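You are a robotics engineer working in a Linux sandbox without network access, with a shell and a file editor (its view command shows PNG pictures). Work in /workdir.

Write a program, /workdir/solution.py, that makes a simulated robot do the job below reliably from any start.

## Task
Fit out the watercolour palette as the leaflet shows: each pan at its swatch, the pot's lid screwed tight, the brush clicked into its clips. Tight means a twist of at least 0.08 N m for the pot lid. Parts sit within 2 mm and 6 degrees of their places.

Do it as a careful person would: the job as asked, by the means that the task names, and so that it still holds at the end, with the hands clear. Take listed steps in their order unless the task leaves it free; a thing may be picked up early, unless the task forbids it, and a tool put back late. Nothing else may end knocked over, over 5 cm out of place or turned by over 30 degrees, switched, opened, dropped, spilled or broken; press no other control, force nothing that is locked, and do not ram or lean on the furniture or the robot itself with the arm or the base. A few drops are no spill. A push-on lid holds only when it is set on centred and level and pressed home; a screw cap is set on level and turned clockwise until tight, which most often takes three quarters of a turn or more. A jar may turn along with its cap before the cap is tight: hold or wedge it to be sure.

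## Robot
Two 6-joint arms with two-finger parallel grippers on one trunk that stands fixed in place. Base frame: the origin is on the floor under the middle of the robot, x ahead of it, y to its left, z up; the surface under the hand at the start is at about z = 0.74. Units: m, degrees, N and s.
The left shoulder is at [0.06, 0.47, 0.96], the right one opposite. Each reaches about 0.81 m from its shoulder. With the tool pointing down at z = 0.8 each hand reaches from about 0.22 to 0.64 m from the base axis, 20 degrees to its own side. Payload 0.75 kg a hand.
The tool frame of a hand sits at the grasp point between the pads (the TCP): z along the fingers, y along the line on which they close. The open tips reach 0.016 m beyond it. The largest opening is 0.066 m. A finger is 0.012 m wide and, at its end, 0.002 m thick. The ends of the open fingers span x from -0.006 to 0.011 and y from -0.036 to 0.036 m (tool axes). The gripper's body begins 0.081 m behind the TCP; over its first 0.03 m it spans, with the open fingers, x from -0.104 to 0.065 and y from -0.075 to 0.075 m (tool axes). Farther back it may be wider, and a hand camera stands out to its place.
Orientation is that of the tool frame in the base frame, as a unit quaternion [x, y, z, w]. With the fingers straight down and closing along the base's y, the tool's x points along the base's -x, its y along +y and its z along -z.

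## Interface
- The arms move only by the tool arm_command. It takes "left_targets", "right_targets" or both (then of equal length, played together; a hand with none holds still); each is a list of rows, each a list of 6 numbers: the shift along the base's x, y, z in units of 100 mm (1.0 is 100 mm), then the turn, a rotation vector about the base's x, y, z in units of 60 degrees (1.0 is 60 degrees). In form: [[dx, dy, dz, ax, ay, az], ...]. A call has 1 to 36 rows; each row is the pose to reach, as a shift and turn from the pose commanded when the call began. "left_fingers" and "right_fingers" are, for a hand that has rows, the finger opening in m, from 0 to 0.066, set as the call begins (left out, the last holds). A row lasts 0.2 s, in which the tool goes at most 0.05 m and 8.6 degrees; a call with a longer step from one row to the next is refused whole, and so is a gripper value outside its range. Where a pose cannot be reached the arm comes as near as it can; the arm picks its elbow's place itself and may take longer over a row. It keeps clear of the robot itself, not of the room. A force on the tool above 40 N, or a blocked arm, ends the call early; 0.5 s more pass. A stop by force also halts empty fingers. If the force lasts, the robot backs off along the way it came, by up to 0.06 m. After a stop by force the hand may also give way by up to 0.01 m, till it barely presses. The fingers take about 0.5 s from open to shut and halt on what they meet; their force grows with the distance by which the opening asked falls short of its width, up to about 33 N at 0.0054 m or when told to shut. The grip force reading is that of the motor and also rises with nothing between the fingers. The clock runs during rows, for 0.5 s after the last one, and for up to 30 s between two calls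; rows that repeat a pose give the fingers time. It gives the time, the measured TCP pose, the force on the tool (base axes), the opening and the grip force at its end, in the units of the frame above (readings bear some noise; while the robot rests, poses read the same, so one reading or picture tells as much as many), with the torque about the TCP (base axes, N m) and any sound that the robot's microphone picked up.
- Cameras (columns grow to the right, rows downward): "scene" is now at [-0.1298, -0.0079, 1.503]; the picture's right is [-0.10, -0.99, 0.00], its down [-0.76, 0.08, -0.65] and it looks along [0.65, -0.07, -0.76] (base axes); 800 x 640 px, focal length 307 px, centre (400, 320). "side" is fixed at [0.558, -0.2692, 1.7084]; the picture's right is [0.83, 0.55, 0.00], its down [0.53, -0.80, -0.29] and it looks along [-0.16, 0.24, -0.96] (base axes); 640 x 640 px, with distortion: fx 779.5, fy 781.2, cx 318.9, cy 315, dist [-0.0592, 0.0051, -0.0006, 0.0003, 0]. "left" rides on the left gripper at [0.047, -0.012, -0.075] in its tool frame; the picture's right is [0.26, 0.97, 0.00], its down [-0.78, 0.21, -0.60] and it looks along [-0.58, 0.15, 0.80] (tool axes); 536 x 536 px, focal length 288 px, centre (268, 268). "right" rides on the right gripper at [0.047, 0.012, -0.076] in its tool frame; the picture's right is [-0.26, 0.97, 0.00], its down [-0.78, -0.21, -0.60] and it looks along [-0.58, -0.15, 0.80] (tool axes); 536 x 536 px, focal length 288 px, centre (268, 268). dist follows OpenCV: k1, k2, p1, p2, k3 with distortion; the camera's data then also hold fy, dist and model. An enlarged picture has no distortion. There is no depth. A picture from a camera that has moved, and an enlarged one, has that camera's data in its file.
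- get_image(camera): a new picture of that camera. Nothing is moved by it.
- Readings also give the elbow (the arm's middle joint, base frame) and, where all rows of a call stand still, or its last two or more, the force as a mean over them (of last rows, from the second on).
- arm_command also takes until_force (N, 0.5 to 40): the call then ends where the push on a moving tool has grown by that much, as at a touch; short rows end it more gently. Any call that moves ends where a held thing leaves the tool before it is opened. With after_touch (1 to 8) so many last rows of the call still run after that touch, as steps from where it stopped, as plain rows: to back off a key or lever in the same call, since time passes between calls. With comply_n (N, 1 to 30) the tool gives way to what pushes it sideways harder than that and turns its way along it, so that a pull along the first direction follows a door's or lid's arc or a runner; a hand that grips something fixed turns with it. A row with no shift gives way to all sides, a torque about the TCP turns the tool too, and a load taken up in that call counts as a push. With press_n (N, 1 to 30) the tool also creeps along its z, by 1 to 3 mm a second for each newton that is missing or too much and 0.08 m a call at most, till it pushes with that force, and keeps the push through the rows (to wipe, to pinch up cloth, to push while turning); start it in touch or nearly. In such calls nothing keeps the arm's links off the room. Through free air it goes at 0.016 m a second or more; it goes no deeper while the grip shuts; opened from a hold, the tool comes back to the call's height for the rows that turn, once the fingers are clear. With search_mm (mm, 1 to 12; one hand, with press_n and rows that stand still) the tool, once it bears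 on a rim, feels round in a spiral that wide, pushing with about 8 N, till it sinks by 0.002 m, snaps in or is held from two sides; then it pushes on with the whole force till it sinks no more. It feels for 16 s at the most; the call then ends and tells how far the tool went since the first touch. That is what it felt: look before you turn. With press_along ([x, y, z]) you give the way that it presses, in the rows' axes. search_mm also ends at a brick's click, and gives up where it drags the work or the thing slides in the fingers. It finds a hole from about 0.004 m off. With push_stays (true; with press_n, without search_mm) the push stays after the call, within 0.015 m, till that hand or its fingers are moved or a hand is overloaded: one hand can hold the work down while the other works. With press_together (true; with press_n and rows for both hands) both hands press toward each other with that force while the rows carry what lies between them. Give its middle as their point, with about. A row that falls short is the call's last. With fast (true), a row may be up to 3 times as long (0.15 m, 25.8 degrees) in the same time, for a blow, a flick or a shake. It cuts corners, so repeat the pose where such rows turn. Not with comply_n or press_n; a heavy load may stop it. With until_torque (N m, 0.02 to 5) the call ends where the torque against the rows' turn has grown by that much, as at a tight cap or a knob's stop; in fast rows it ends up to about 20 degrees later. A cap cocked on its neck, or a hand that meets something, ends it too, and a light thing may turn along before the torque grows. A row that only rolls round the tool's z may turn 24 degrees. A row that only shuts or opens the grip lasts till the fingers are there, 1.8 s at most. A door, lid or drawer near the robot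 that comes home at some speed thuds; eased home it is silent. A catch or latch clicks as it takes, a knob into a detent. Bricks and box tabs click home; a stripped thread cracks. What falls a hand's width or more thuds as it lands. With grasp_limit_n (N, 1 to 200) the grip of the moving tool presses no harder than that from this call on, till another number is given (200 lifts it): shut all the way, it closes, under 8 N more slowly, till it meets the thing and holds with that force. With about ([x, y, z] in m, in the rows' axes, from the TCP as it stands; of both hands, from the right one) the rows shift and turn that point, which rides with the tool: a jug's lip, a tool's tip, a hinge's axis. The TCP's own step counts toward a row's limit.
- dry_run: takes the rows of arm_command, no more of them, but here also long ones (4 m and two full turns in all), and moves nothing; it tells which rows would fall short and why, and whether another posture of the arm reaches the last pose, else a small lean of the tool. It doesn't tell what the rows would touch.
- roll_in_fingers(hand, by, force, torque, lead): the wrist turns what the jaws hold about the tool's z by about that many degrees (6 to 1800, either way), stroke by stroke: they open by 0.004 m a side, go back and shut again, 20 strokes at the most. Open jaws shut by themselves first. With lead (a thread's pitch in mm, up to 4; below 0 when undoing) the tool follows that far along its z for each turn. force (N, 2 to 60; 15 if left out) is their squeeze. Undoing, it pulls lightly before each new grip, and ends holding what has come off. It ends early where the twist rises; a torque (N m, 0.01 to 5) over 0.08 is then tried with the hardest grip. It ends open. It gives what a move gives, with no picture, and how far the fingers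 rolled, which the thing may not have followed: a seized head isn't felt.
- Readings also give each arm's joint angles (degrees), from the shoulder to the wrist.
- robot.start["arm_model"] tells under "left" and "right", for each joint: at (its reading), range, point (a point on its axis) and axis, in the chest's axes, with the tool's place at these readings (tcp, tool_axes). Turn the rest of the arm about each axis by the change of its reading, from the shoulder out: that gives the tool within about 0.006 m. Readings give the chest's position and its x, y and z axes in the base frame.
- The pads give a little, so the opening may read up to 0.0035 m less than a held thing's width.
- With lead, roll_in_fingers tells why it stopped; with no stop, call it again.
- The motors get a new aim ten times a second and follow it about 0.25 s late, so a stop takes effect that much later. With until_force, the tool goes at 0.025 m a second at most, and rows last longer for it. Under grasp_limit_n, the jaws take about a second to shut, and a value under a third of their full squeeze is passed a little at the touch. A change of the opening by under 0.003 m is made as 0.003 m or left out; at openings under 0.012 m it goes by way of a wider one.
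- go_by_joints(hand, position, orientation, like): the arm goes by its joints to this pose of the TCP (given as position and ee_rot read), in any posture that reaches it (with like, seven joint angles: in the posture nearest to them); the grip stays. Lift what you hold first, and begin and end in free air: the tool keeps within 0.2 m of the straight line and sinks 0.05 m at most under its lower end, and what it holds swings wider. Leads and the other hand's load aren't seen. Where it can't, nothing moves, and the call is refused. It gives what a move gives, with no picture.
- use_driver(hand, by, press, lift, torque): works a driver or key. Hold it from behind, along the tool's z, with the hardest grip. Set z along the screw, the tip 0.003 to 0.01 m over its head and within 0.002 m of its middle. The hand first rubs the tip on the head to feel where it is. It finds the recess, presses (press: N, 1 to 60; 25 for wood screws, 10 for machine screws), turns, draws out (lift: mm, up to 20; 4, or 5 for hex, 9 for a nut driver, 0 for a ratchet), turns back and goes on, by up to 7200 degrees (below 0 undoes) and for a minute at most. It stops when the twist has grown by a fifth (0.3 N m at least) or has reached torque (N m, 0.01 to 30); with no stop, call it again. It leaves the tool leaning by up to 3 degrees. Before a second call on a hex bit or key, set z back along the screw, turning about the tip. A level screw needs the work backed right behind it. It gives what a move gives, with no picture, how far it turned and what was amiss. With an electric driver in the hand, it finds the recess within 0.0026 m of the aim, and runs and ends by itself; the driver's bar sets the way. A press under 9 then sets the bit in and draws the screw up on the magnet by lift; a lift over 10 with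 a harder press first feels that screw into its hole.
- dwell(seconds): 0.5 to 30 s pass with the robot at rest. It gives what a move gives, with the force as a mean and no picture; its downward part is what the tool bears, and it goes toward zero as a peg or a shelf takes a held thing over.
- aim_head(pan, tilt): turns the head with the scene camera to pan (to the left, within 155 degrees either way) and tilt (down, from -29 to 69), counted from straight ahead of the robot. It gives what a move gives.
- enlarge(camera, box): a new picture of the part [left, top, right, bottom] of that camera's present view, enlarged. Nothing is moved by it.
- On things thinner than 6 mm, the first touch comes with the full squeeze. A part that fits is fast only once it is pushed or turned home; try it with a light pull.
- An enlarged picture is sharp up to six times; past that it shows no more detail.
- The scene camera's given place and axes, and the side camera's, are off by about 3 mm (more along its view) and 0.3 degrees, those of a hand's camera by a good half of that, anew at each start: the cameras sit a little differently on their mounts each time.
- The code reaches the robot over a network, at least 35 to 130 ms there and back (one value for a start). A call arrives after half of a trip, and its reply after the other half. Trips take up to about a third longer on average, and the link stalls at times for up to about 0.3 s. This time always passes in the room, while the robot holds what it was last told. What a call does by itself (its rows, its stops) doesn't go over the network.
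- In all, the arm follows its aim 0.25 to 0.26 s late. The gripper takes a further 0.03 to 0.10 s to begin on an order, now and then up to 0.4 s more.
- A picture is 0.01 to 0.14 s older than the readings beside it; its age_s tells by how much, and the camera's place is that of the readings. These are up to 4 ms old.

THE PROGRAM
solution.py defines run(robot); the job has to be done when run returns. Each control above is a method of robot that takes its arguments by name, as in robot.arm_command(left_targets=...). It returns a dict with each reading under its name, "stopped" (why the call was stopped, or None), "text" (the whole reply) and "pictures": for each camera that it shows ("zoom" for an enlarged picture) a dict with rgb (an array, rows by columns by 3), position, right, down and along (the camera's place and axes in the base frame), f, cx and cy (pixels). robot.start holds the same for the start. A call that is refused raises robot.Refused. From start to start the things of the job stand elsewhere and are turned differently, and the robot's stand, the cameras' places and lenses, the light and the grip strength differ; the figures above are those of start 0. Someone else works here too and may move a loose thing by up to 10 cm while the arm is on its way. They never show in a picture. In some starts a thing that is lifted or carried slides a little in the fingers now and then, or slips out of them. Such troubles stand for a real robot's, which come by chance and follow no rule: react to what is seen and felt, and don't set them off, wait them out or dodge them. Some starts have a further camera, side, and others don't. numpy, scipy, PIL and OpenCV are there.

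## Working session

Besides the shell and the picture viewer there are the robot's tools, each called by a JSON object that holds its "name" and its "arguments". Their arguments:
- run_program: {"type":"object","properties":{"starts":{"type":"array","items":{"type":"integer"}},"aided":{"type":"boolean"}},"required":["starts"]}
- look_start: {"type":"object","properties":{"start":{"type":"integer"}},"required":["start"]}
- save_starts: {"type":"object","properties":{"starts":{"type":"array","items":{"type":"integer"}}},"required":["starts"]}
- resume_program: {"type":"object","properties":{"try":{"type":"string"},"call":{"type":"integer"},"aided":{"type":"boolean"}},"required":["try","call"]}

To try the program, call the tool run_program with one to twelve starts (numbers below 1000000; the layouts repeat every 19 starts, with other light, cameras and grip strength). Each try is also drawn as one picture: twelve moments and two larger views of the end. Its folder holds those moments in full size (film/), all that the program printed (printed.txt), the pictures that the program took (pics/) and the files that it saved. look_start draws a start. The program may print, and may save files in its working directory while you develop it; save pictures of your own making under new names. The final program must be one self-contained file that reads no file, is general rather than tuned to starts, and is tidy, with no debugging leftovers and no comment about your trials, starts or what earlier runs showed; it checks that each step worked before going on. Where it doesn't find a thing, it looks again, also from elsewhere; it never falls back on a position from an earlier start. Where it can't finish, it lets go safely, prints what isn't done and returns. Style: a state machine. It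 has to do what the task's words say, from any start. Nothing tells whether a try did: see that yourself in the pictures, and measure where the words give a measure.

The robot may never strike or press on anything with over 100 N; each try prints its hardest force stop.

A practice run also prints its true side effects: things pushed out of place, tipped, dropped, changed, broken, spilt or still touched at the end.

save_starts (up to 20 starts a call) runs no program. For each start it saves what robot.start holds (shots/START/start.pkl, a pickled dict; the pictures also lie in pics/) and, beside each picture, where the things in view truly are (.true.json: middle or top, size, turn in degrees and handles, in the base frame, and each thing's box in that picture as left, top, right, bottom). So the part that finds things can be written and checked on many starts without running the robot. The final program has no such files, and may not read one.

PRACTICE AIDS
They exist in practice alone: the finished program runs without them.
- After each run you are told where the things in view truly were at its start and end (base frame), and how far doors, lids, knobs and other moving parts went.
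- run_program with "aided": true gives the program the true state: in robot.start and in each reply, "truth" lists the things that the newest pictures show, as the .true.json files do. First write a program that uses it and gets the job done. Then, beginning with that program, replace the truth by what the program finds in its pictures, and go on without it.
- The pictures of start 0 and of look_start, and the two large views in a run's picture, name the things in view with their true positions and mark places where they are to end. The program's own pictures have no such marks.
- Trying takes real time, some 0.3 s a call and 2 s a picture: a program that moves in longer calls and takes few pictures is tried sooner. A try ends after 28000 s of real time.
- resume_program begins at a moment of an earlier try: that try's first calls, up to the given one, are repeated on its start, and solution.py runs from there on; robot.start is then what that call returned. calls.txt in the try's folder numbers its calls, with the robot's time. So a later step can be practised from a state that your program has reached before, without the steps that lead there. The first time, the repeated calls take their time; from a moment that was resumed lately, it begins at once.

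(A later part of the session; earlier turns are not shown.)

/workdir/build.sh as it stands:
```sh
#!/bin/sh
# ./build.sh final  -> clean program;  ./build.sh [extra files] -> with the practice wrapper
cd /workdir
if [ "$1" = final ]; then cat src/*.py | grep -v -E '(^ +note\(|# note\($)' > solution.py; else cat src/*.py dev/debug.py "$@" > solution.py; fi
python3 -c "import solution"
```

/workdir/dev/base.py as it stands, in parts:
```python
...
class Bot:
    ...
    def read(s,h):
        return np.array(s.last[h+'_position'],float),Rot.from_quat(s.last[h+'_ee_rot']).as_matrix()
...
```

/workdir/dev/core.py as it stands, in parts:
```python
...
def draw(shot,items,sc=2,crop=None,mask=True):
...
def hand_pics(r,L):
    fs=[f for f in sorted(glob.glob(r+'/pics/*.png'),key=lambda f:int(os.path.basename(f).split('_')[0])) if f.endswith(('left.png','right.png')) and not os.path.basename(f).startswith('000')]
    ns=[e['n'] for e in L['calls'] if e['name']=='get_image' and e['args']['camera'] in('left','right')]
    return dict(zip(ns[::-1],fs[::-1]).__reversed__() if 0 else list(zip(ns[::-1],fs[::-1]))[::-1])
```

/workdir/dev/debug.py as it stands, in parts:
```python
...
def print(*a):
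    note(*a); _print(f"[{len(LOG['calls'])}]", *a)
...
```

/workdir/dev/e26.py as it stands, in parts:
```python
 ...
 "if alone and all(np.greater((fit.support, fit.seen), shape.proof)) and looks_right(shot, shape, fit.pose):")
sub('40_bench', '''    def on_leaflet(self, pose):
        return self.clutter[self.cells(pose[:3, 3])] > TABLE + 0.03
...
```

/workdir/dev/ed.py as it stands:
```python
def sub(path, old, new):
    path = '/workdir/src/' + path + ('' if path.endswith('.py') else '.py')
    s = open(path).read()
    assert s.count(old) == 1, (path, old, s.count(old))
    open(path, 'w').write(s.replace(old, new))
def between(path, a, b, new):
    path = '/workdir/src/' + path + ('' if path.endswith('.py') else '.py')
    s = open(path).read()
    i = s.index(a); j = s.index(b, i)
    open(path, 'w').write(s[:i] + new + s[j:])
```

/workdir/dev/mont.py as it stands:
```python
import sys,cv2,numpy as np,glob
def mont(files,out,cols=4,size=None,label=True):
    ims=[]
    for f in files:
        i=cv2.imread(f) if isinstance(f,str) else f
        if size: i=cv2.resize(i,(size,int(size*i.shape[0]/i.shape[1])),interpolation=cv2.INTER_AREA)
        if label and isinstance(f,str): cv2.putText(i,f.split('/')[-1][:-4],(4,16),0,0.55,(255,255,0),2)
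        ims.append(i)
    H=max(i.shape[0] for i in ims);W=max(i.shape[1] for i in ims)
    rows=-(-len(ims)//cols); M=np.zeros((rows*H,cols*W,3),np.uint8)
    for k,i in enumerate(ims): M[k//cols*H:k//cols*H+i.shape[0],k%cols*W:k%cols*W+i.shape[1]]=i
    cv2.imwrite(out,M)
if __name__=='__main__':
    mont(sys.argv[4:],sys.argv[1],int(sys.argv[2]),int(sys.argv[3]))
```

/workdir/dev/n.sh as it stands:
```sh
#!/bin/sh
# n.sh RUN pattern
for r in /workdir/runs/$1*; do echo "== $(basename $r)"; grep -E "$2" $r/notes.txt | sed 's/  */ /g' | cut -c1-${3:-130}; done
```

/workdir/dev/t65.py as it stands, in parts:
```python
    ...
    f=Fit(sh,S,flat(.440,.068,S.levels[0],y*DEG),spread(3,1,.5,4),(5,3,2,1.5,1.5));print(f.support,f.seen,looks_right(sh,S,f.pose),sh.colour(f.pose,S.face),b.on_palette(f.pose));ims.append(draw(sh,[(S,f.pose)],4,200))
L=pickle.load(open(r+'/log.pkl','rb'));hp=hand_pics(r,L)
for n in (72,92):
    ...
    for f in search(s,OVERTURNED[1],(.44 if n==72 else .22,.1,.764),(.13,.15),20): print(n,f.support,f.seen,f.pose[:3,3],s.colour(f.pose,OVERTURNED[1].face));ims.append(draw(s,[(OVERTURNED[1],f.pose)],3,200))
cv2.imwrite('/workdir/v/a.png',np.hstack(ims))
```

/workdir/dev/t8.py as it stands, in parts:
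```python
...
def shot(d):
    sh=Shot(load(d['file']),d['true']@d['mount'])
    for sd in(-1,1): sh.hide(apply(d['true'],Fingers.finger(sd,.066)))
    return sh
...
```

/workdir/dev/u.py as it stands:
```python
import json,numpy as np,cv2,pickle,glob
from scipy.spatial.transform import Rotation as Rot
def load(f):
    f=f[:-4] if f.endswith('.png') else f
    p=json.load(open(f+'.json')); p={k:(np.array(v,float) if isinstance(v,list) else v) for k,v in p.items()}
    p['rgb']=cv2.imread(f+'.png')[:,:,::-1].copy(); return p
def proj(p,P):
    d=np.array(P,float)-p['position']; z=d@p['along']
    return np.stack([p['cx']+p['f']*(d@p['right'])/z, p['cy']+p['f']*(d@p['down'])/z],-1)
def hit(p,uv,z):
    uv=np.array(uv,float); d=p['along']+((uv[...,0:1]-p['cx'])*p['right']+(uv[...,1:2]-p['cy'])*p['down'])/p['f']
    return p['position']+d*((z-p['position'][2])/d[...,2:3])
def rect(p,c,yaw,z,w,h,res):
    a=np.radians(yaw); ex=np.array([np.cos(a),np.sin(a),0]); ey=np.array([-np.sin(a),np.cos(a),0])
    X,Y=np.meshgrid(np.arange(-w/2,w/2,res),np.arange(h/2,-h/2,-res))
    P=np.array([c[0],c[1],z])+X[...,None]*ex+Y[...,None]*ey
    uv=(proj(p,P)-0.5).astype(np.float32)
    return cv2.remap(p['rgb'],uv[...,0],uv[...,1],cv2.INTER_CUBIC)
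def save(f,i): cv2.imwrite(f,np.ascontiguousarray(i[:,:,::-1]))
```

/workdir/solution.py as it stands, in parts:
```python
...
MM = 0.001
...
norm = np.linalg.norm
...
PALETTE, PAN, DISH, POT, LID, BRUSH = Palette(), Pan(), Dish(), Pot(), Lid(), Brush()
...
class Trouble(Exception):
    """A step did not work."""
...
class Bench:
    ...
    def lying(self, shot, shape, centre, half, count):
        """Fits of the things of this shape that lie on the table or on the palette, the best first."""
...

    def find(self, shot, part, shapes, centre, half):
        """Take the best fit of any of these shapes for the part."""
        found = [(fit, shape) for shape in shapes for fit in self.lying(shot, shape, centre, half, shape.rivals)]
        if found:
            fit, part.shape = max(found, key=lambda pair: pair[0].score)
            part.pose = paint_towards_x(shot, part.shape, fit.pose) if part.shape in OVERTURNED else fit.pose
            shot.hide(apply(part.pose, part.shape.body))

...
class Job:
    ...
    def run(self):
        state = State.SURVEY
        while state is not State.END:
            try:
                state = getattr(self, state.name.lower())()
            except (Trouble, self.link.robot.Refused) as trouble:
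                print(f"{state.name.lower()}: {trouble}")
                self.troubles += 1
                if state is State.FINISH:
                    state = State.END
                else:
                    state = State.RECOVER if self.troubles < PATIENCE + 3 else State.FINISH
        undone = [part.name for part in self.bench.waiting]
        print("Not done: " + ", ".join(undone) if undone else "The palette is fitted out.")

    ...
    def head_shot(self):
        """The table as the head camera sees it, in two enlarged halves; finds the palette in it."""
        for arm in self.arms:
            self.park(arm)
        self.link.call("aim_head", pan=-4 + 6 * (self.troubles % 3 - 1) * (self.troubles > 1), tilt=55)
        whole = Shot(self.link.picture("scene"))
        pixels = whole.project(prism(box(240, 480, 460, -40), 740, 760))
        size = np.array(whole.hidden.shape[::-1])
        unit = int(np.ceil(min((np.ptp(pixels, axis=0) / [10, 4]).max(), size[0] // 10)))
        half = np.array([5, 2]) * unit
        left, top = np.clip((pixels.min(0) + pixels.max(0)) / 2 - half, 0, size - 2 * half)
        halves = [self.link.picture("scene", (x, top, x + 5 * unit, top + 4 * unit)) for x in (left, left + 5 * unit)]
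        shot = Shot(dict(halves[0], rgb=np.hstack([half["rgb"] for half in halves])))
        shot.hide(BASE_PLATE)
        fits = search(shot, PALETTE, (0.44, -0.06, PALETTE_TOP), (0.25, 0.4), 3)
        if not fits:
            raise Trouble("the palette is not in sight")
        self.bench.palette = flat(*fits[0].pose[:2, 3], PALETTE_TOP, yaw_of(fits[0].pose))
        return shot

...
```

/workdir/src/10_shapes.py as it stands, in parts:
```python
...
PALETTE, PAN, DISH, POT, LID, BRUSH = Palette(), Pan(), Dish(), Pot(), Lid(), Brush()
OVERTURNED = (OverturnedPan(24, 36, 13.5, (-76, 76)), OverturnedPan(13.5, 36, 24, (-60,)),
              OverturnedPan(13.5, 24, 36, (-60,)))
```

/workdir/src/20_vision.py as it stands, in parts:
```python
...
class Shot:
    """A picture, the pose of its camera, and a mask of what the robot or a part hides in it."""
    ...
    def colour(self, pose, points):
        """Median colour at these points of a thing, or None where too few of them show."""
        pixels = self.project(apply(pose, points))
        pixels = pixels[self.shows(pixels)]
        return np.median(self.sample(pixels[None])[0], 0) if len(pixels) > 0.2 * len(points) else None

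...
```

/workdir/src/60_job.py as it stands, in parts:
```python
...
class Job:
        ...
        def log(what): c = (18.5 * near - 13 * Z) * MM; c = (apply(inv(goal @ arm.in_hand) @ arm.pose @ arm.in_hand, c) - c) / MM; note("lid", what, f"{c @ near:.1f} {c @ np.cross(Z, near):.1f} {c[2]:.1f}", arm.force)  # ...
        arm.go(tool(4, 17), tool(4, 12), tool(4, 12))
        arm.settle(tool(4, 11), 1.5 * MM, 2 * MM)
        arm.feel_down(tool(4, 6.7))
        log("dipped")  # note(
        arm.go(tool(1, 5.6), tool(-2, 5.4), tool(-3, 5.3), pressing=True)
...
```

```bash
cd /workdir; dev/n.sh 037 "PAINT|SIDE|END|:" 100 | grep -v "dropped\|Not done" ; cd dev; cat > t66.py <<'E'
from core import *
import re
ims=[]
for r,ns in (('037_start41',(52,104,195)),('037_start48',(144,238))):
    r='/workdir/runs/'+r;L=pickle.load(open(r+'/log.pkl','rb'));hp=hand_pics(r,L)
    for n in ns:
        f=[x for x in L['fits'] if x['n']==n][0];sh=Shot(load(hp[n]),f['cam'])
        plan=[l for l in L['notes'] if ' plan ' in l and int(l[1:l.index(']')])<=n][-1]
        S=OVERTURNED[0] if 'PAINT' in plan else OVERTURNED[1] if 'SIDE' in plan else OVERTURNED[2] if 'END' in plan else PAN
        print(n,plan[:70],f['support'],sh.colour(f['pose'],S.face),np.percentile(sh.rgb[::4,::4].mean(2),98))
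        ims.append(draw(sh,[(S,f['pose'])],1.5,130))
cv2.imwrite('/workdir/v/a.png',np.hstack(ims))
E
python3 t66.py
```

```text
== 037_start22
[33] plan pan 1 PAINT left lean 0 xTrue cost 12.0 [422.84 94.35 753.46] relay
[57] plan pan 1 PAINT left lean 20 xFalse cost 0.9 [371.39 219.99 753.46] relay
[80] plan pan 1 SIDE left lean 20 xFalse cost 0.4 [371.82 224.01 763.94] relay
[144] plan pan 2 PAINT left lean 30 xFalse cost 1.0 [445.77 127.44 753.46] relay
[167] plan pan 2 SIDE left lean -20 xFalse cost 1.0 [373.17 223.88 763.93] relay
[251] plan pan 4 PAINT left lean 20 xFalse cost 0.9 [367.69 -18.25 768.95] relay
[274] plan pan 4 SIDE left lean 20 xFalse cost 0.4 [372.53 224.25 764.02] relay
== 037_start29
[72] plan pan 2 PAINT left lean 30 xFalse cost 1.0 [380.52 40.65 753.45] relay
[95] plan pan 2 SIDE left lean -20 xFalse cost 1.0 [445.14 316.04 763.89] relay
[154] plan pan 3 PAINT left lean 20 xFalse cost 1.0 [489.21 173.08 753.4 ] relay
[176] plan pan 3 SIDE left lean 20 xFalse cost 0.4 [443.92 315.94 763.84] relay
== 037_start41
[47] plan pan 1 PAINT right lean 30 xFalse cost 3.0 [259.11 38.77 754.06] relay
[52] pick: the pan 1 is not where it was
[101] plan pan 1 SIDE left lean 20 xFalse cost 0.4 [443.16 68.72 768.83] relay
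[104] pick: the pan 1 is not where it was
[111] plan pan 1 SIDE left lean 30 xFalse cost 1.0 [447.57 71.17 763.22] relay
[190] plan pan 2 PAINT right lean 30 xFalse cost 3.0 [259.35 38.4 753.89] relay
[195] pick: the pan 2 is not where it was
[202] plan pan 2 SIDE right lean 20 xFalse cost 0.4 [444.04 -69.52 775.48] relay
[224] plan pan 2 PAINT right lean 38 xFalse cost 1.6 [ 281.11 -134.75 753.54] relay
[246] plan pan 2 SIDE right lean -20 xFalse cost 3.7 [ 287.43 -138.42 764.09] relay
[333] plan pan 4 PAINT right lean 30 xFalse cost 1.0 [400.74 -85.75 766.19] relay
[362] plan pan 4 SIDE right lean -20 xFalse cost 3.7 [ 286.26 -138.02 764.06] relay
== 037_start43
[36] plan pan 1 PAINT left lean 30 xFalse cost 1.0 [445.95 197.79 753.55] relay
[57] plan pan 1 SIDE left lean -20 xFalse cost 1.0 [374.86 227.02 764.06] relay
[164] insert: the left hand was stopped: stopped in row 11 (left hand): the held thing left the tool
[171] plan pan 3 SIDE right lean 44 xFalse cost 9.7 [514.64 69.43 763.99] relay
[230] plan pan 4 SIDE right lean 20 xFalse cost 0.4 [416.56 -96.97 778.24] relay
== 037_start48
[58] plan pan 2 SIDE right lean 20 xFalse cost 0.6 [393.32 14.78 778.12] relay
[141] plan pan 3 PAINT left lean 20 xFalse cost 3.8 [310.16 145.45 753.61] relay
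[144] pick: the pan 3 is not where it was
[211] plan pan 4 PAINT right lean 30 xFalse cost 1.0 [ 323.87 -170.58 753.57] relay
[235] plan pan 4 SIDE right lean -20 xFalse cost 1.0 [ 307.81 -158.43 764.05] relay
[238] pick: the pan 4 is not where it was
[245] plan pan 4 SIDE right lean 20 xFalse cost 12.4 [256.96 -88.68 764.06] relay
[266] plan pan 4 SIDE right lean -20 xFalse cost 1.7 [ 307.59 -160.56 763.99] relay
52 [47] plan pan 1 PAINT right lean 30 xFalse cost 3.0 [259.11  38.77 754 1.0 [130.02 102.4  140.75] 166.0
104 [101] plan pan 1 SIDE left lean 20 xFalse cost 0.4 [443.16  68.72 768. 0.6086956521739131 [245.27 244.25 232.43] 254.66667
195 [190] plan pan 2 PAINT right lean 30 xFalse cost 3.0 [259.35  38.4  75 1.0 [139.12 112.28 150.72] 180.66667
144 [141] plan pan 3 PAINT left lean 20 xFalse cost 3.8 [310.16 145.45 753 1.0 [121.93  89.41  78.76] 172.66667
238 [235] plan pan 4 SIDE right lean -20 xFalse cost 1.0 [ 307.81 -158.43  0.0 [119.84 133.03 146.81] 159.33333
```

View /workdir/v/a.png

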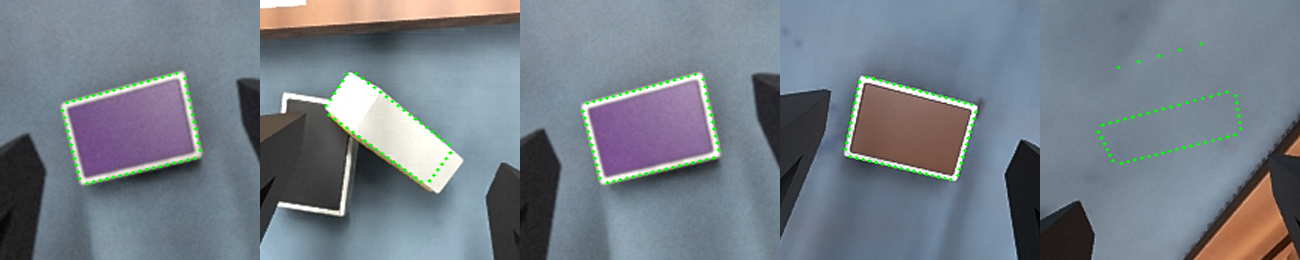

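```bash
cd /workdir/dev; cat > e28.py <<'E'
from ed import *
between('40_bench', '    def find(self', '        if found:', '''    def find(self, shot, part, shapes, centre, half):
        """Take for the part the best fit of any of these shapes that is not some other part."""
        others = [pose for pose in map(self.where, self.parts) if pose is not None]
        found = [(fit, shape) for shape in shapes for fit in self.lying(shot, shape, centre, half, shape.rivals)
                 if all(norm((fit.pose - other)[:3, 3]) > 5 * MM for other in others)]
''')
sub('60_job', "except (Trouble, self.link.robot.Refused) as trouble:", "except (Trouble, self.link.robot.Refused, np.linalg.LinAlgError) as trouble:")
sub('60_job', '''        if not fits:
            raise Trouble("the palette is not in sight")
''', '''        if not fits or any(shot.colour(fits[0].pose, points) is None for points in PALETTE.swatches):
            raise Trouble("the palette is not in sight")
''')
E
python3 e28.py; cd ..; ./build.sh final; awk 'length>120{print FILENAME": "FNR": "length}' solution.py; python3 -m pyflakes solution.py 2>&1 | head; wc solution.py; python3 - <<'E'
import re,collections
s=open('/workdir/solution.py').read()
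words=collections.Counter(re.findall(r'[A-Za-z_]\w*',s))
for m in re.finditer(r'def (\w+)|^(\w+) =|self\.(\w+)\b[^=\n]*= ',s,re.M):
    n=next(g for g in m.groups() if g)
    if words[n]<2: print('once:',n)
E
```

```text
python3.13: No module named pyflakes
 1757 10165 82324 solution.py
once: survey
once: calibrate
once: choose
once: plan
once: pick
once: set_down
once: put_on
once: tighten
once: recover
once: finish
```

```bash
cd /workdir; ./build.sh; cp -r src src_bak_038
```

```text
(no output)
```

{"name": "run_program", "arguments": {"starts": [112,113,114,115,116,117,118,119,120,121,122,123]}}

```text
start 112: the program ran to its end; ended at 551 s after 358 calls; force stops 0; side effects: none; picture: runs/038_start112/film.png
truly, at the start (base frame, m): watercolour palette middle [0.419, -0.047, 0.748], turned -91.0 degrees; paint pan middle [0.447, 0.266, 0.747], turned 13.0 degrees; paint pan middle [0.233, 0.019, 0.747], turned 99.0 degrees; paint pan middle [0.556, 0.246, 0.747], turned 138.0 degrees; paint pan middle [0.229, -0.033, 0.747], turned -8.0 degrees; paint pan middle [0.233, 0.139, 0.747], turned -126.0 degrees; paint pan middle [0.492, 0.139, 0.747], turned 46.0 degrees; paint pan middle [0.327, 0.234, 0.747], turned -46.0 degrees; paint pan middle [0.306, 0.128, 0.747], turned 38.0 degrees; mixing dish middle [0.532, -0.313, 0.748], turned -90.0 degrees; water pot middle [0.326, -0.251, 0.759], turned 40.0 degrees; pot lid middle [0.408, -0.299, 0.746], turned 14.0 degrees; travel brush middle [0.229, -0.237, 0.752], turned -78.0 degrees; brush rest middle [0.228, -0.233, 0.746], turned -78.0 degrees; mould rib middle [0.282, 0.355, 0.747], turned -90.0 degrees; mould rib middle [0.282, 0.4, 0.747], turned -90.0 degrees
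truly, at the end (base frame, m): watercolour palette middle [0.414, -0.046, 0.748], turned -91.0 degrees; paint pan middle [0.414, 0.052, 0.755], turned 89.0 degrees; paint pan middle [0.414, 0.024, 0.755], turned 89.0 degrees; paint pan middle [0.413, -0.004, 0.755], turned 89.0 degrees; paint pan middle [0.413, -0.032, 0.755], turned -91.0 degrees; paint pan middle [0.412, -0.06, 0.755], turned -91.0 degrees; paint pan middle [0.412, -0.088, 0.755], turned -91.0 degrees; paint pan middle [0.411, -0.116, 0.755], turned 89.0 degrees; paint pan middle [0.41, -0.144, 0.755], turned 89.0 degrees; mixing dish middle [0.361, 0.005, 0.756], turned 89.0 degrees; water pot middle [0.354, -0.12, 0.767], turned -141.0 degrees; pot lid middle [0.354, -0.12, 0.784], turned -55.0 degrees; travel brush middle [0.318, -0.048, 0.757], turned -91.0 degrees; mould rib middle [0.282, 0.4, 0.747], turned -90.0 degrees; mould rib middle [0.282, 0.445, 0.747], turned -90.0 degrees; mould rib middle [0.282, 0.355, 0.747], turned -90.0 degrees
[358] The palette is fitted out.

start 113: the program ran to its end; ended at 639 s after 428 calls; force stops 0; side effects: none; picture: runs/038_start113/film.png
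truly, at the start (base frame, m): watercolour palette middle [0.469, -0.124, 0.748], turned -90.0 degrees; paint pan middle [0.452, 0.123, 0.747], turned -92.0 degrees; paint pan middle [0.233, -0.058, 0.747], turned 42.0 degrees; paint pan middle [0.565, 0.138, 0.747], turned 157.0 degrees; paint pan middle [0.324, 0.068, 0.747], turned -2.0 degrees; paint pan middle [0.376, 0.116, 0.747], turned -109.0 degrees; paint pan middle [0.544, 0.033, 0.747], turned 116.0 degrees; paint pan middle [0.297, 0.155, 0.747], turned -126.0 degrees; paint pan middle [0.451, 0.063, 0.747], turned -39.0 degrees; mixing dish middle [0.528, -0.37, 0.748], turned -88.0 degrees; water pot middle [0.457, -0.299, 0.759], turned -81.0 degrees; pot lid middle [0.448, -0.438, 0.746], turned -149.0 degrees; travel brush middle [0.315, -0.353, 0.752], turned -69.0 degrees; brush rest middle [0.314, -0.349, 0.746], turned -69.0 degrees; mould rib middle [0.282, 0.255, 0.747], turned -90.0 degrees; mould rib middle [0.282, 0.3, 0.747], turned -90.0 degrees
truly, at the end (base frame, m): watercolour palette middle [0.467, -0.126, 0.748], turned -90.0 degrees; paint pan middle [0.466, -0.028, 0.755], turned -90.0 degrees; paint pan middle [0.466, -0.056, 0.755], turned -90.0 degrees; paint pan middle [0.465, -0.084, 0.755], turned 90.0 degrees; paint pan middle [0.465, -0.112, 0.755], turned 90.0 degrees; paint pan middle [0.465, -0.14, 0.755], turned -90.0 degrees; paint pan middle [0.465, -0.168, 0.755], turned -90.0 degrees; paint pan middle [0.465, -0.196, 0.755], turned 90.0 degrees; paint pan middle [0.465, -0.224, 0.755], turned -90.0 degrees; mixing dish middle [0.413, -0.076, 0.756], turned 90.0 degrees; water pot middle [0.409, -0.2, 0.767], turned 99.0 degrees; pot lid middle [0.409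, -0.2, 0.784], turned 140.0 degrees; travel brush middle [0.371, -0.13, 0.757], turned -90.0 degrees; mould rib middle [0.282, 0.39, 0.747], turned -90.0 degrees; brush rest middle [0.314, -0.349, 0.746], turned -69.0 degrees; mould rib middle [0.282, 0.345, 0.747], turned -90.0 degrees
[428] The palette is fitted out.

start 114: the program ran to its end; ended at 546 s after 362 calls; force stops 0; side effects: none; picture: runs/038_start114/film.png
truly, at the start (base frame, m): watercolour palette middle [0.425, -0.052, 0.748], turned -90.0 degrees; paint pan middle [0.427, 0.194, 0.747], turned -132.0 degrees; paint pan middle [0.382, 0.134, 0.747], turned -66.0 degrees; paint pan middle [0.515, 0.13, 0.747], turned 42.0 degrees; paint pan middle [0.24, 0.167, 0.747], turned -173.0 degrees; paint pan middle [0.324, 0.186, 0.747], turned 129.0 degrees; paint pan middle [0.503, 0.217, 0.747], turned -152.0 degrees; paint pan middle [0.281, 0.253, 0.747], turned -100.0 degrees; paint pan middle [0.452, 0.117, 0.747], turned 52.0 degrees; mixing dish middle [0.52, -0.226, 0.748], turned 1.0 degrees; water pot middle [0.397, -0.234, 0.759], turned -22.0 degrees; pot lid middle [0.31, -0.332, 0.746], turned 164.0 degrees; travel brush middle [0.239, -0.191, 0.752], turned -101.0 degrees; brush rest middle [0.24, -0.187, 0.746], turned -101.0 degrees; mould rib middle [0.282, 0.355, 0.747], turned -90.0 degrees; palette leaflet middle [0.719, -0.065, 0.873], turned -88.0 degrees
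truly, at the end (base frame, m): watercolour palette middle [0.422, -0.049, 0.748], turned -90.0 degrees; paint pan middle [0.421, 0.049, 0.755], turned -90.0 degrees; paint pan middle [0.421, 0.021, 0.755], turned 90.0 degrees; paint pan middle [0.421, -0.007, 0.755], turned -90.0 degrees; paint pan middle [0.421, -0.035, 0.755], turned -90.0 degrees; paint pan middle [0.42, -0.063, 0.755], turned -90.0 degrees; paint pan middle [0.421, -0.091, 0.755], turned 90.0 degrees; paint pan middle [0.42, -0.119, 0.755], turned -90.0 degrees; paint pan middle [0.421, -0.146, 0.755], turned -90.0 degrees; mixing dish middle [0.368, 0.002, 0.756], turned -90.0 degrees; water pot middle [0.365, -0.123, 0.767], turned 162.0 degrees; pot lid middle [0.365, -0.123, 0.784], turned 112.0 degrees; travel brush middle [0.326, -0.053, 0.757], turned -90.0 degrees; mould rib middle [0.282, 0.4, 0.747], turned -90.0 degrees; mould rib middle [0.282, 0.445, 0.747], turned -90.0 degrees; mould rib middle [0.282, 0.355, 0.747], turned -90.0 degrees
[327] clip: the brush does not sit in its place
[362] The palette is fitted out.

start 115: the program ran to its end; ended at 587 s after 386 calls; force stops 0; side effects: none; picture: runs/038_start115/film.png
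truly, at the start (base frame, m): watercolour palette middle [0.433, -0.043, 0.748], turned -95.0 degrees; paint pan middle [0.412, 0.193, 0.747], turned -73.0 degrees; paint pan middle [0.218, 0.003, 0.747], turned -108.0 degrees; paint pan middle [0.563, 0.162, 0.747], turned -163.0 degrees; paint pan middle [0.32, 0.21, 0.747], turned -88.0 degrees; paint pan middle [0.484, 0.201, 0.747], turned -176.0 degrees; paint pan middle [0.502, 0.138, 0.747], turned 81.0 degrees; paint pan middle [0.222, 0.286, 0.747], turned -81.0 degrees; paint pan middle [0.414, 0.126, 0.747], turned 151.0 degrees; mixing dish middle [0.521, -0.304, 0.748], turned 51.0 degrees; water pot middle [0.375, -0.219, 0.759], turned -59.0 degrees; pot lid middle [0.405, -0.308, 0.746], turned 126.0 degrees; travel brush middle [0.299, -0.293, 0.752], turned -80.0 degrees; brush rest middle [0.298, -0.289, 0.746], turned -80.0 degrees; mould rib middle [0.282, 0.355, 0.747], turned -90.0 degrees; palette leaflet middle [0.732, -0.068, 0.873], turned -86.0 degrees
truly, at the end (base frame, m): watercolour palette middle [0.43, -0.038, 0.748], turned -95.0 degrees; paint pan middle [0.436, 0.059, 0.755], turned -95.0 degrees; paint pan middle [0.434, 0.031, 0.755], turned -94.0 degrees; paint pan middle [0.432, 0.003, 0.755], turned 85.0 degrees; paint pan middle [0.429, -0.024, 0.755], turned 85.0 degrees; paint pan middle [0.427, -0.052, 0.755], turned 85.0 degrees; paint pan middle [0.425, -0.08, 0.755], turned 86.0 degrees; paint pan middle [0.423, -0.108, 0.755], turned -95.0 degrees; paint pan middle [0.42, -0.136, 0.755], turned 85.0 degrees; mixing dish middle [0.381, 0.017, 0.756], turned -94.0 degrees; water pot middle [0.366, -0.107, 0.767], turned 120.0 degrees; pot lid middle [0.366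, -0.107, 0.784], turned 72.0 degrees; travel brush middle [0.334, -0.034, 0.757], turned -95.0 degrees; mould rib middle [0.282, 0.4, 0.747], turned -90.0 degrees; mould rib middle [0.282, 0.445, 0.747], turned -90.0 degrees; mould rib middle [0.282, 0.355, 0.747], turned -90.0 degrees
[386] The palette is fitted out.

start 116: the program ran to its end; ended at 647 s after 411 calls; force stops 0; side effects: none; picture: runs/038_start116/film.png
truly, at the start (base frame, m): watercolour palette middle [0.481, -0.067, 0.748], turned -91.0 degrees; paint pan middle [0.415, 0.199, 0.747], turned 132.0 degrees; paint pan middle [0.241, 0.087, 0.747], turned 2.0 degrees; paint pan middle [0.578, 0.167, 0.747], turned -164.0 degrees; paint pan middle [0.296, 0.136, 0.747], turned -78.0 degrees; paint pan middle [0.35, 0.28, 0.747], turned 170.0 degrees; paint pan middle [0.482, 0.237, 0.747], turned -26.0 degrees; paint pan middle [0.301, 0.23, 0.747], turned 86.0 degrees; paint pan middle [0.473, 0.144, 0.747], turned 116.0 degrees; mixing dish middle [0.549, -0.346, 0.748], turned 15.0 degrees; water pot middle [0.437, -0.245, 0.759], turned -172.0 degrees; pot lid middle [0.343, -0.316, 0.746], turned 96.0 degrees; travel brush middle [0.268, -0.143, 0.752], turned -77.0 degrees; brush rest middle [0.268, -0.139, 0.746], turned -77.0 degrees; palette leaflet middle [0.734, -0.106, 0.873], turned -94.0 degrees; mould rib middle [0.282, 0.355, 0.747], turned -90.0 degrees
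truly, at the end (base frame, m): watercolour palette middle [0.476, -0.067, 0.748], turned -91.0 degrees; paint pan middle [0.476, 0.031, 0.755], turned -92.0 degrees; paint pan middle [0.475, 0.002, 0.755], turned 89.0 degrees; paint pan middle [0.475, -0.025, 0.755], turned 89.0 degrees; paint pan middle [0.474, -0.053, 0.755], turned -91.0 degrees; paint pan middle [0.474, -0.081, 0.755], turned -91.0 degrees; paint pan middle [0.473, -0.109, 0.755], turned -91.0 degrees; paint pan middle [0.472, -0.137, 0.755], turned -91.0 degrees; paint pan middle [0.472, -0.165, 0.755], turned -92.0 degrees; mixing dish middle [0.423, -0.016, 0.756], turned 89.0 degrees; water pot middle [0.416, -0.14, 0.767], turned 4.0 degrees; pot lid middle [0.416, -0.14, 0.784], turned 25.0 degrees; travel brush middle [0.38, -0.069, 0.757], turned -91.0 degrees; mould rib middle [0.282, 0.4, 0.747], turned -90.0 degrees; mould rib middle [0.282, 0.445, 0.747], turned -90.0 degrees; mould rib middle [0.282, 0.355, 0.747], turned -90.0 degrees
[411] The palette is fitted out.

start 117: the program ran to its end; ended at 563 s after 360 calls; force stops 0; side effects: none; picture: runs/038_start117/film.png
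truly, at the start (base frame, m): watercolour palette middle [0.447, -0.09, 0.748], turned -90.0 degrees; paint pan middle [0.456, 0.126, 0.747], turned 3.0 degrees; paint pan middle [0.384, 0.109, 0.747], turned 33.0 degrees; paint pan middle [0.539, 0.137, 0.747], turned -89.0 degrees; paint pan middle [0.259, 0.038, 0.747], turned 96.0 degrees; paint pan middle [0.301, 0.199, 0.747], turned 98.0 degrees; paint pan middle [0.531, 0.063, 0.747], turned 93.0 degrees; paint pan middle [0.233, 0.148, 0.747], turned -156.0 degrees; paint pan middle [0.469, 0.069, 0.747], turned -13.0 degrees; mixing dish middle [0.51, -0.376, 0.748], turned -36.0 degrees; water pot middle [0.413, -0.305, 0.759], turned -158.0 degrees; pot lid middle [0.331, -0.279, 0.746], turned -45.0 degrees; travel brush middle [0.244, -0.284, 0.752], turned -92.0 degrees; brush rest middle [0.245, -0.28, 0.746], turned -92.0 degrees; mould rib middle [0.282, 0.305, 0.747], turned -90.0 degrees; mould rib middle [0.282, 0.35, 0.747], turned -90.0 degrees
truly, at the end (base frame, m): watercolour palette middle [0.444, -0.089, 0.748], turned -90.0 degrees; paint pan middle [0.442, 0.009, 0.755], turned -90.0 degrees; paint pan middle [0.442, -0.019, 0.755], turned 90.0 degrees; paint pan middle [0.442, -0.047, 0.755], turned -90.0 degrees; paint pan middle [0.442, -0.075, 0.755], turned 90.0 degrees; paint pan middle [0.442, -0.103, 0.755], turned -89.0 degrees; paint pan middle [0.442, -0.131, 0.755], turned -90.0 degrees; paint pan middle [0.443, -0.159, 0.755], turned 90.0 degrees; paint pan middle [0.443, -0.187, 0.755], turned 90.0 degrees; mixing dish middle [0.39, -0.038, 0.756], turned 91.0 degrees; water pot middle [0.386, -0.163, 0.767], turned 12.0 degrees; pot lid middle [0.386, -0.163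, 0.784], turned -117.0 degrees; travel brush middle [0.348, -0.093, 0.757], turned -89.0 degrees; mould rib middle [0.282, 0.44, 0.747], turned -90.0 degrees; mould rib middle [0.282, 0.395, 0.747], turned -90.0 degrees; mould rib middle [0.282, 0.35, 0.747], turned -90.0 degrees
[360] The palette is fitted out.

start 118: the program ran to its end; ended at 776 s after 507 calls; force stops 0; side effects: none; picture: runs/038_start118/film.png
truly, at the start (base frame, m): watercolour palette middle [0.477, -0.146, 0.748], turned -86.0 degrees; paint pan middle [0.433, 0.087, 0.747], turned -175.0 degrees; paint pan middle [0.347, 0.056, 0.747], turned -45.0 degrees; paint pan middle [0.493, 0.089, 0.747], turned 85.0 degrees; paint pan middle [0.282, -0.027, 0.747], turned -176.0 degrees; paint pan middle [0.306, 0.129, 0.747], turned 126.0 degrees; paint pan middle [0.561, 0.037, 0.747], turned 25.0 degrees; paint pan middle [0.224, 0.128, 0.747], turned -3.0 degrees; paint pan middle [0.418, 0.016, 0.747], turned -85.0 degrees; mixing dish middle [0.486, -0.342, 0.748], turned -134.0 degrees; water pot middle [0.357, -0.329, 0.759], turned -43.0 degrees; pot lid middle [0.285, -0.304, 0.746], turned 100.0 degrees; travel brush middle [0.223, -0.364, 0.752], turned -101.0 degrees; brush rest middle [0.224, -0.36, 0.746], turned -101.0 degrees; mould rib middle [0.282, 0.255, 0.747], turned -90.0 degrees; mould rib middle [0.282, 0.3, 0.747], turned -90.0 degrees
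truly, at the end (base frame, m): watercolour palette middle [0.474, -0.15, 0.748], turned -86.0 degrees; paint pan middle [0.465, -0.052, 0.755], turned -86.0 degrees; paint pan middle [0.467, -0.08, 0.755], turned -86.0 degrees; paint pan middle [0.469, -0.108, 0.755], turned -86.0 degrees; paint pan middle [0.471, -0.136, 0.755], turned 94.0 degrees; paint pan middle [0.473, -0.164, 0.755], turned 94.0 degrees; paint pan middle [0.475, -0.192, 0.755], turned -86.0 degrees; paint pan middle [0.477, -0.22, 0.755], turned 94.0 degrees; paint pan middle [0.479, -0.248, 0.755], turned -86.0 degrees; mixing dish middle [0.416, -0.105, 0.756], turned 94.0 degrees; water pot middle [0.422, -0.228, 0.767], turned 134.0 degrees; pot lid middle [0.422, -0.228, 0.784], turned 20.0 degrees; travel brush middle [0.378, -0.161, 0.757], turned -86.0 degrees; mould rib middle [0.282, 0.39, 0.747], turned -90.0 degrees; mould rib middle [0.282, 0.345, 0.747], turned -90.0 degrees; brush rest middle [0.226, -0.361, 0.746], turned -101.0 degrees
[25] insert: the swatches are not where they were
[33] insert: the swatches are not where they were
[129] insert: the swatches are not where they were
[139] insert: the swatches are not where they were
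[165] insert: the swatches are not where they were
[173] insert: the swatches are not where they were
[194] pick: the pan 3 is not where it was
[252] pick: the pan 5 is not where it was
[507] The palette is fitted out.

start 119: the program ran to its end; ended at 523 s after 331 calls; force stops 0; side effects: none; picture: runs/038_start119/film.png
truly, at the start (base frame, m): watercolour palette middle [0.44, -0.095, 0.748], turned -100.0 degrees; paint pan middle [0.431, 0.214, 0.747], turned -78.0 degrees; paint pan middle [0.485, 0.126, 0.747], turned 88.0 degrees; paint pan middle [0.595, 0.203, 0.747], turned 88.0 degrees; paint pan middle [0.264, 0.019, 0.747], turned -144.0 degrees; paint pan middle [0.278, 0.08, 0.747], turned -116.0 degrees; paint pan middle [0.585, 0.101, 0.747], turned -146.0 degrees; paint pan middle [0.332, 0.146, 0.747], turned -113.0 degrees; paint pan middle [0.468, 0.076, 0.747], turned -81.0 degrees; mixing dish middle [0.563, -0.328, 0.748], turned -119.0 degrees; water pot middle [0.384, -0.296, 0.759], turned -77.0 degrees; pot lid middle [0.281, -0.359, 0.746], turned 13.0 degrees; travel brush middle [0.252, -0.177, 0.752], turned -115.0 degrees; brush rest middle [0.254, -0.174, 0.746], turned -115.0 degrees; mould rib middle [0.282, 0.355, 0.747], turned -90.0 degrees; palette leaflet middle [0.729, -0.102, 0.873], turned -93.0 degrees
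truly, at the end (base frame, m): watercolour palette middle [0.435, -0.096, 0.748], turned -100.0 degrees; paint pan middle [0.45, 0.001, 0.755], turned 80.0 degrees; paint pan middle [0.445, -0.027, 0.755], turned 80.0 degrees; paint pan middle [0.441, -0.054, 0.755], turned 80.0 degrees; paint pan middle [0.435, -0.081, 0.755], turned 80.0 degrees; paint pan middle [0.431, -0.109, 0.755], turned -100.0 degrees; paint pan middle [0.425, -0.137, 0.755], turned 81.0 degrees; paint pan middle [0.421, -0.164, 0.755], turned -100.0 degrees; paint pan middle [0.415, -0.191, 0.755], turned 80.0 degrees; mixing dish middle [0.39, -0.037, 0.756], turned 80.0 degrees; water pot middle [0.364, -0.158, 0.767], turned 87.0 degrees; pot lid middle [0.364, -0.158, 0.784], turned -61.0 degrees; travel brush middle [0.339, -0.082, 0.757], turned -100.0 degrees; mould rib middle [0.282, 0.445, 0.747], turned -90.0 degrees; mould rib middle [0.282, 0.4, 0.747], turned -90.0 degrees; mould rib middle [0.282, 0.49, 0.747], turned -90.0 degrees
[331] The palette is fitted out.

start 120: the program ran to its end; ended at 597 s after 391 calls; force stops 0; side effects: none; picture: runs/038_start120/film.png
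truly, at the start (base frame, m): watercolour palette middle [0.424, -0.055, 0.748], turned -91.0 degrees; paint pan middle [0.57, 0.1, 0.747], turned 91.0 degrees; paint pan middle [0.252, 0.009, 0.747], turned 26.0 degrees; paint pan middle [0.564, 0.198, 0.747], turned 104.0 degrees; paint pan middle [0.228, 0.118, 0.747], turned 97.0 degrees; paint pan middle [0.447, 0.206, 0.747], turned 159.0 degrees; paint pan middle [0.499, 0.129, 0.747], turned -14.0 degrees; paint pan middle [0.22, 0.188, 0.747], turned -107.0 degrees; paint pan middle [0.354, 0.115, 0.747], turned -130.0 degrees; mixing dish middle [0.507, -0.243, 0.748], turned -178.0 degrees; water pot middle [0.24, -0.117, 0.759], turned 161.0 degrees; pot lid middle [0.364, -0.289, 0.746], turned 94.0 degrees; travel brush middle [0.241, -0.277, 0.752], turned -105.0 degrees; brush rest middle [0.243, -0.274, 0.746], turned -105.0 degrees; mould rib middle [0.282, 0.355, 0.747], turned -90.0 degrees; mould rib middle [0.282, 0.4, 0.747], turned -90.0 degrees
truly, at the end (base frame, m): watercolour palette middle [0.42, -0.052, 0.748], turned -91.0 degrees; paint pan middle [0.42, 0.045, 0.755], turned 89.0 degrees; paint pan middle [0.42, 0.017, 0.755], turned 89.0 degrees; paint pan middle [0.419, -0.011, 0.755], turned 90.0 degrees; paint pan middle [0.419, -0.038, 0.755], turned 89.0 degrees; paint pan middle [0.419, -0.067, 0.755], turned -91.0 degrees; paint pan middle [0.418, -0.095, 0.755], turned -91.0 degrees; paint pan middle [0.418, -0.122, 0.755], turned -90.0 degrees; paint pan middle [0.418, -0.15, 0.755], turned -91.0 degrees; mixing dish middle [0.368, -0.002, 0.756], turned 90.0 degrees; water pot middle [0.361, -0.126, 0.767], turned 156.0 degrees; pot lid middle [0.361, -0.126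, 0.784], turned 32.0 degrees; travel brush middle [0.324, -0.055, 0.757], turned -90.0 degrees; mould rib middle [0.282, 0.4, 0.747], turned -90.0 degrees; mould rib middle [0.282, 0.445, 0.747], turned -90.0 degrees; mould rib middle [0.282, 0.355, 0.747], turned -90.0 degrees
[391] The palette is fitted out.

start 121: the program ran to its end; ended at 517 s after 357 calls; force stops 0; side effects: none; picture: runs/038_start121/film.png
truly, at the start (base frame, m): watercolour palette middle [0.44, -0.011, 0.748], turned -95.0 degrees; paint pan middle [0.474, 0.226, 0.747], turned -168.0 degrees; paint pan middle [0.282, 0.162, 0.747], turned -78.0 degrees; paint pan middle [0.403, 0.319, 0.747], turned 100.0 degrees; paint pan middle [0.24, 0.001, 0.747], turned 142.0 degrees; paint pan middle [0.348, 0.194, 0.747], turned -114.0 degrees; paint pan middle [0.498, 0.164, 0.747], turned 178.0 degrees; paint pan middle [0.321, 0.282, 0.747], turned -176.0 degrees; paint pan middle [0.417, 0.165, 0.747], turned 63.0 degrees; mixing dish middle [0.515, -0.26, 0.748], turned 42.0 degrees; water pot middle [0.223, -0.101, 0.759], turned 33.0 degrees; pot lid middle [0.388, -0.22, 0.746], turned 150.0 degrees; travel brush middle [0.262, -0.24, 0.752], turned -79.0 degrees; brush rest middle [0.262, -0.236, 0.746], turned -79.0 degrees; mould rib middle [0.282, 0.405, 0.747], turned -90.0 degrees; palette leaflet middle [0.711, 0.048, 0.873], turned -86.0 degrees
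truly, at the end (base frame, m): watercolour palette middle [0.436, -0.01, 0.748], turned -95.0 degrees; paint pan middle [0.443, 0.088, 0.755], turned 85.0 degrees; paint pan middle [0.441, 0.06, 0.755], turned -95.0 degrees; paint pan middle [0.438, 0.032, 0.755], turned 85.0 degrees; paint pan middle [0.436, 0.005, 0.755], turned 85.0 degrees; paint pan middle [0.434, -0.024, 0.755], turned -95.0 degrees; paint pan middle [0.431, -0.052, 0.755], turned 85.0 degrees; paint pan middle [0.428, -0.079, 0.755], turned -95.0 degrees; paint pan middle [0.426, -0.107, 0.755], turned -95.0 degrees; mixing dish middle [0.387, 0.046, 0.756], turned -95.0 degrees; water pot middle [0.372, -0.078, 0.767], turned 33.0 degrees; pot lid middle [0.372, -0.078, 0.784], turned 83.0 degrees; travel brush middle [0.34, -0.005, 0.757], turned -95.0 degrees; mould rib middle [0.282, 0.405, 0.747], turned -90.0 degrees; mould rib middle [0.282, 0.45, 0.747], turned -90.0 degrees; mould rib middle [0.282, 0.495, 0.747], turned -90.0 degrees
[357] The palette is fitted out.

start 122: the program ran to its end; ended at 690 s after 445 calls; force stops 0; side effects: none; picture: runs/038_start122/film.png
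truly, at the start (base frame, m): watercolour palette middle [0.452, -0.154, 0.748], turned 93.0 degrees; paint pan middle [0.484, 0.162, 0.747], turned 127.0 degrees; paint pan middle [0.259, -0.064, 0.747], turned -71.0 degrees; paint pan middle [0.499, 0.027, 0.747], turned 16.0 degrees; paint pan middle [0.269, 0.015, 0.747], turned -85.0 degrees; paint pan middle [0.289, 0.136, 0.747], turned -127.0 degrees; paint pan middle [0.553, 0.027, 0.747], turned -180.0 degrees; paint pan middle [0.218, 0.066, 0.747], turned -94.0 degrees; paint pan middle [0.445, 0.086, 0.747], turned 82.0 degrees; mixing dish middle [0.459, -0.4, 0.748], turned 52.0 degrees; water pot middle [0.341, -0.348, 0.759], turned -122.0 degrees; pot lid middle [0.314, -0.437, 0.746], turned 21.0 degrees; travel brush middle [0.246, -0.298, 0.752], turned -119.0 degrees; brush rest middle [0.249, -0.295, 0.746], turned -119.0 degrees; palette leaflet middle [0.699, -0.165, 0.873], turned -91.0 degrees; mould rib middle [0.282, 0.255, 0.747], turned -90.0 degrees
truly, at the end (base frame, m): watercolour palette middle [0.447, -0.158, 0.748], turned 93.0 degrees; paint pan middle [0.454, -0.255, 0.755], turned -87.0 degrees; paint pan middle [0.452, -0.227, 0.755], turned 93.0 degrees; paint pan middle [0.451, -0.2, 0.755], turned -87.0 degrees; paint pan middle [0.45, -0.171, 0.755], turned 93.0 degrees; paint pan middle [0.448, -0.144, 0.755], turned -87.0 degrees; paint pan middle [0.447, -0.116, 0.755], turned 92.0 degrees; paint pan middle [0.446, -0.088, 0.755], turned -88.0 degrees; paint pan middle [0.445, -0.06, 0.755], turned 93.0 degrees; mixing dish middle [0.503, -0.206, 0.756], turned 93.0 degrees; water pot middle [0.502, -0.079, 0.767], turned -26.0 degrees; pot lid middle [0.502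, -0.079, 0.784], turned -54.0 degrees; travel brush middle [0.543, -0.15, 0.757], turned 93.0 degrees; mould rib middle [0.282, 0.39, 0.747], turned -90.0 degrees; mould rib middle [0.282, 0.345, 0.747], turned -90.0 degrees; mould rib middle [0.282, 0.3, 0.747], turned -90.0 degrees
[97] check: the pan 3 does not sit in its place
[347] put_on: the lid is not on the pot's neck
[445] The palette is fitted out.

start 123: the program ran to its end; ended at 2153 s after 1262 calls; force stops 0; side effects: none; picture: runs/038_start123/film.png
truly, at the start (base frame, m): watercolour palette middle [0.42, -0.05, 0.748], turned -90.0 degrees; paint pan middle [0.42, 0.2, 0.747], turned -71.0 degrees; paint pan middle [0.391, 0.123, 0.747], turned 136.0 degrees; paint pan middle [0.552, 0.174, 0.747], turned -41.0 degrees; paint pan middle [0.231, 0.088, 0.747], turned 161.0 degrees; paint pan middle [0.246, 0.188, 0.747], turned -120.0 degrees; paint pan middle [0.518, 0.117, 0.747], turned 117.0 degrees; paint pan middle [0.255, 0.284, 0.747], turned 173.0 degrees; paint pan middle [0.487, 0.216, 0.747], turned 129.0 degrees; mixing dish middle [0.517, -0.285, 0.748], turned -122.0 degrees; water pot middle [0.407, -0.231, 0.759], turned -73.0 degrees; pot lid middle [0.399, -0.325, 0.746], turned 170.0 degrees; travel brush middle [0.232, -0.211, 0.752], turned -81.0 degrees; brush rest middle [0.232, -0.207, 0.746], turned -81.0 degrees; palette leaflet middle [0.724, -0.136, 0.873], turned -97.0 degrees; mould rib middle [0.282, 0.355, 0.747], turned -90.0 degrees
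truly, at the end (base frame, m): watercolour palette middle [0.415, -0.046, 0.748], turned -90.0 degrees; paint pan middle [0.413, 0.052, 0.755], turned -90.0 degrees; paint pan middle [0.413, 0.024, 0.755], turned -90.0 degrees; paint pan middle [0.414, -0.004, 0.755], turned -90.0 degrees; paint pan middle [0.414, -0.032, 0.755], turned -90.0 degrees; paint pan middle [0.414, -0.06, 0.755], turned -90.0 degrees; paint pan middle [0.414, -0.088, 0.755], turned 91.0 degrees; paint pan middle [0.414, -0.116, 0.755], turned -90.0 degrees; paint pan middle [0.414, -0.143, 0.755], turned -90.0 degrees; mixing dish middle [0.362, 0.005, 0.756], turned 90.0 degrees; water pot middle [0.377, -0.205, 0.761], turned 176.0 degrees; pot lid middle [0.399, -0.325, 0.746], turned 170.0 degrees; travel brush middle [0.232, -0.211, 0.752], turned -81.0 degrees; mould rib middle [0.282, 0.445, 0.747], turned -90.0 degrees; mould rib middle [0.282, 0.4, 0.747], turned -90.0 degrees; mould rib middle [0.282, 0.49, 0.747], turned -90.0 degrees
[231] insert: the right hand was stopped: stopped in row 13 (right hand): the held thing left the tool; the commanded pose is now the measured one
[344] search: the pot is nowhere to be seen
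[456] search: the pot is nowhere to be seen
[572] search: the pot is nowhere to be seen
[690] search: the pot is nowhere to be seen
[808] pick: the pot is not where it was
[929] search: the pot is nowhere to be seen
[1039] search: the pot is nowhere to be seen
[1148] search: the pot is nowhere to be seen
[1257] search: the pot is nowhere to be seen
[1262] Not done: pot, lid, brush
```

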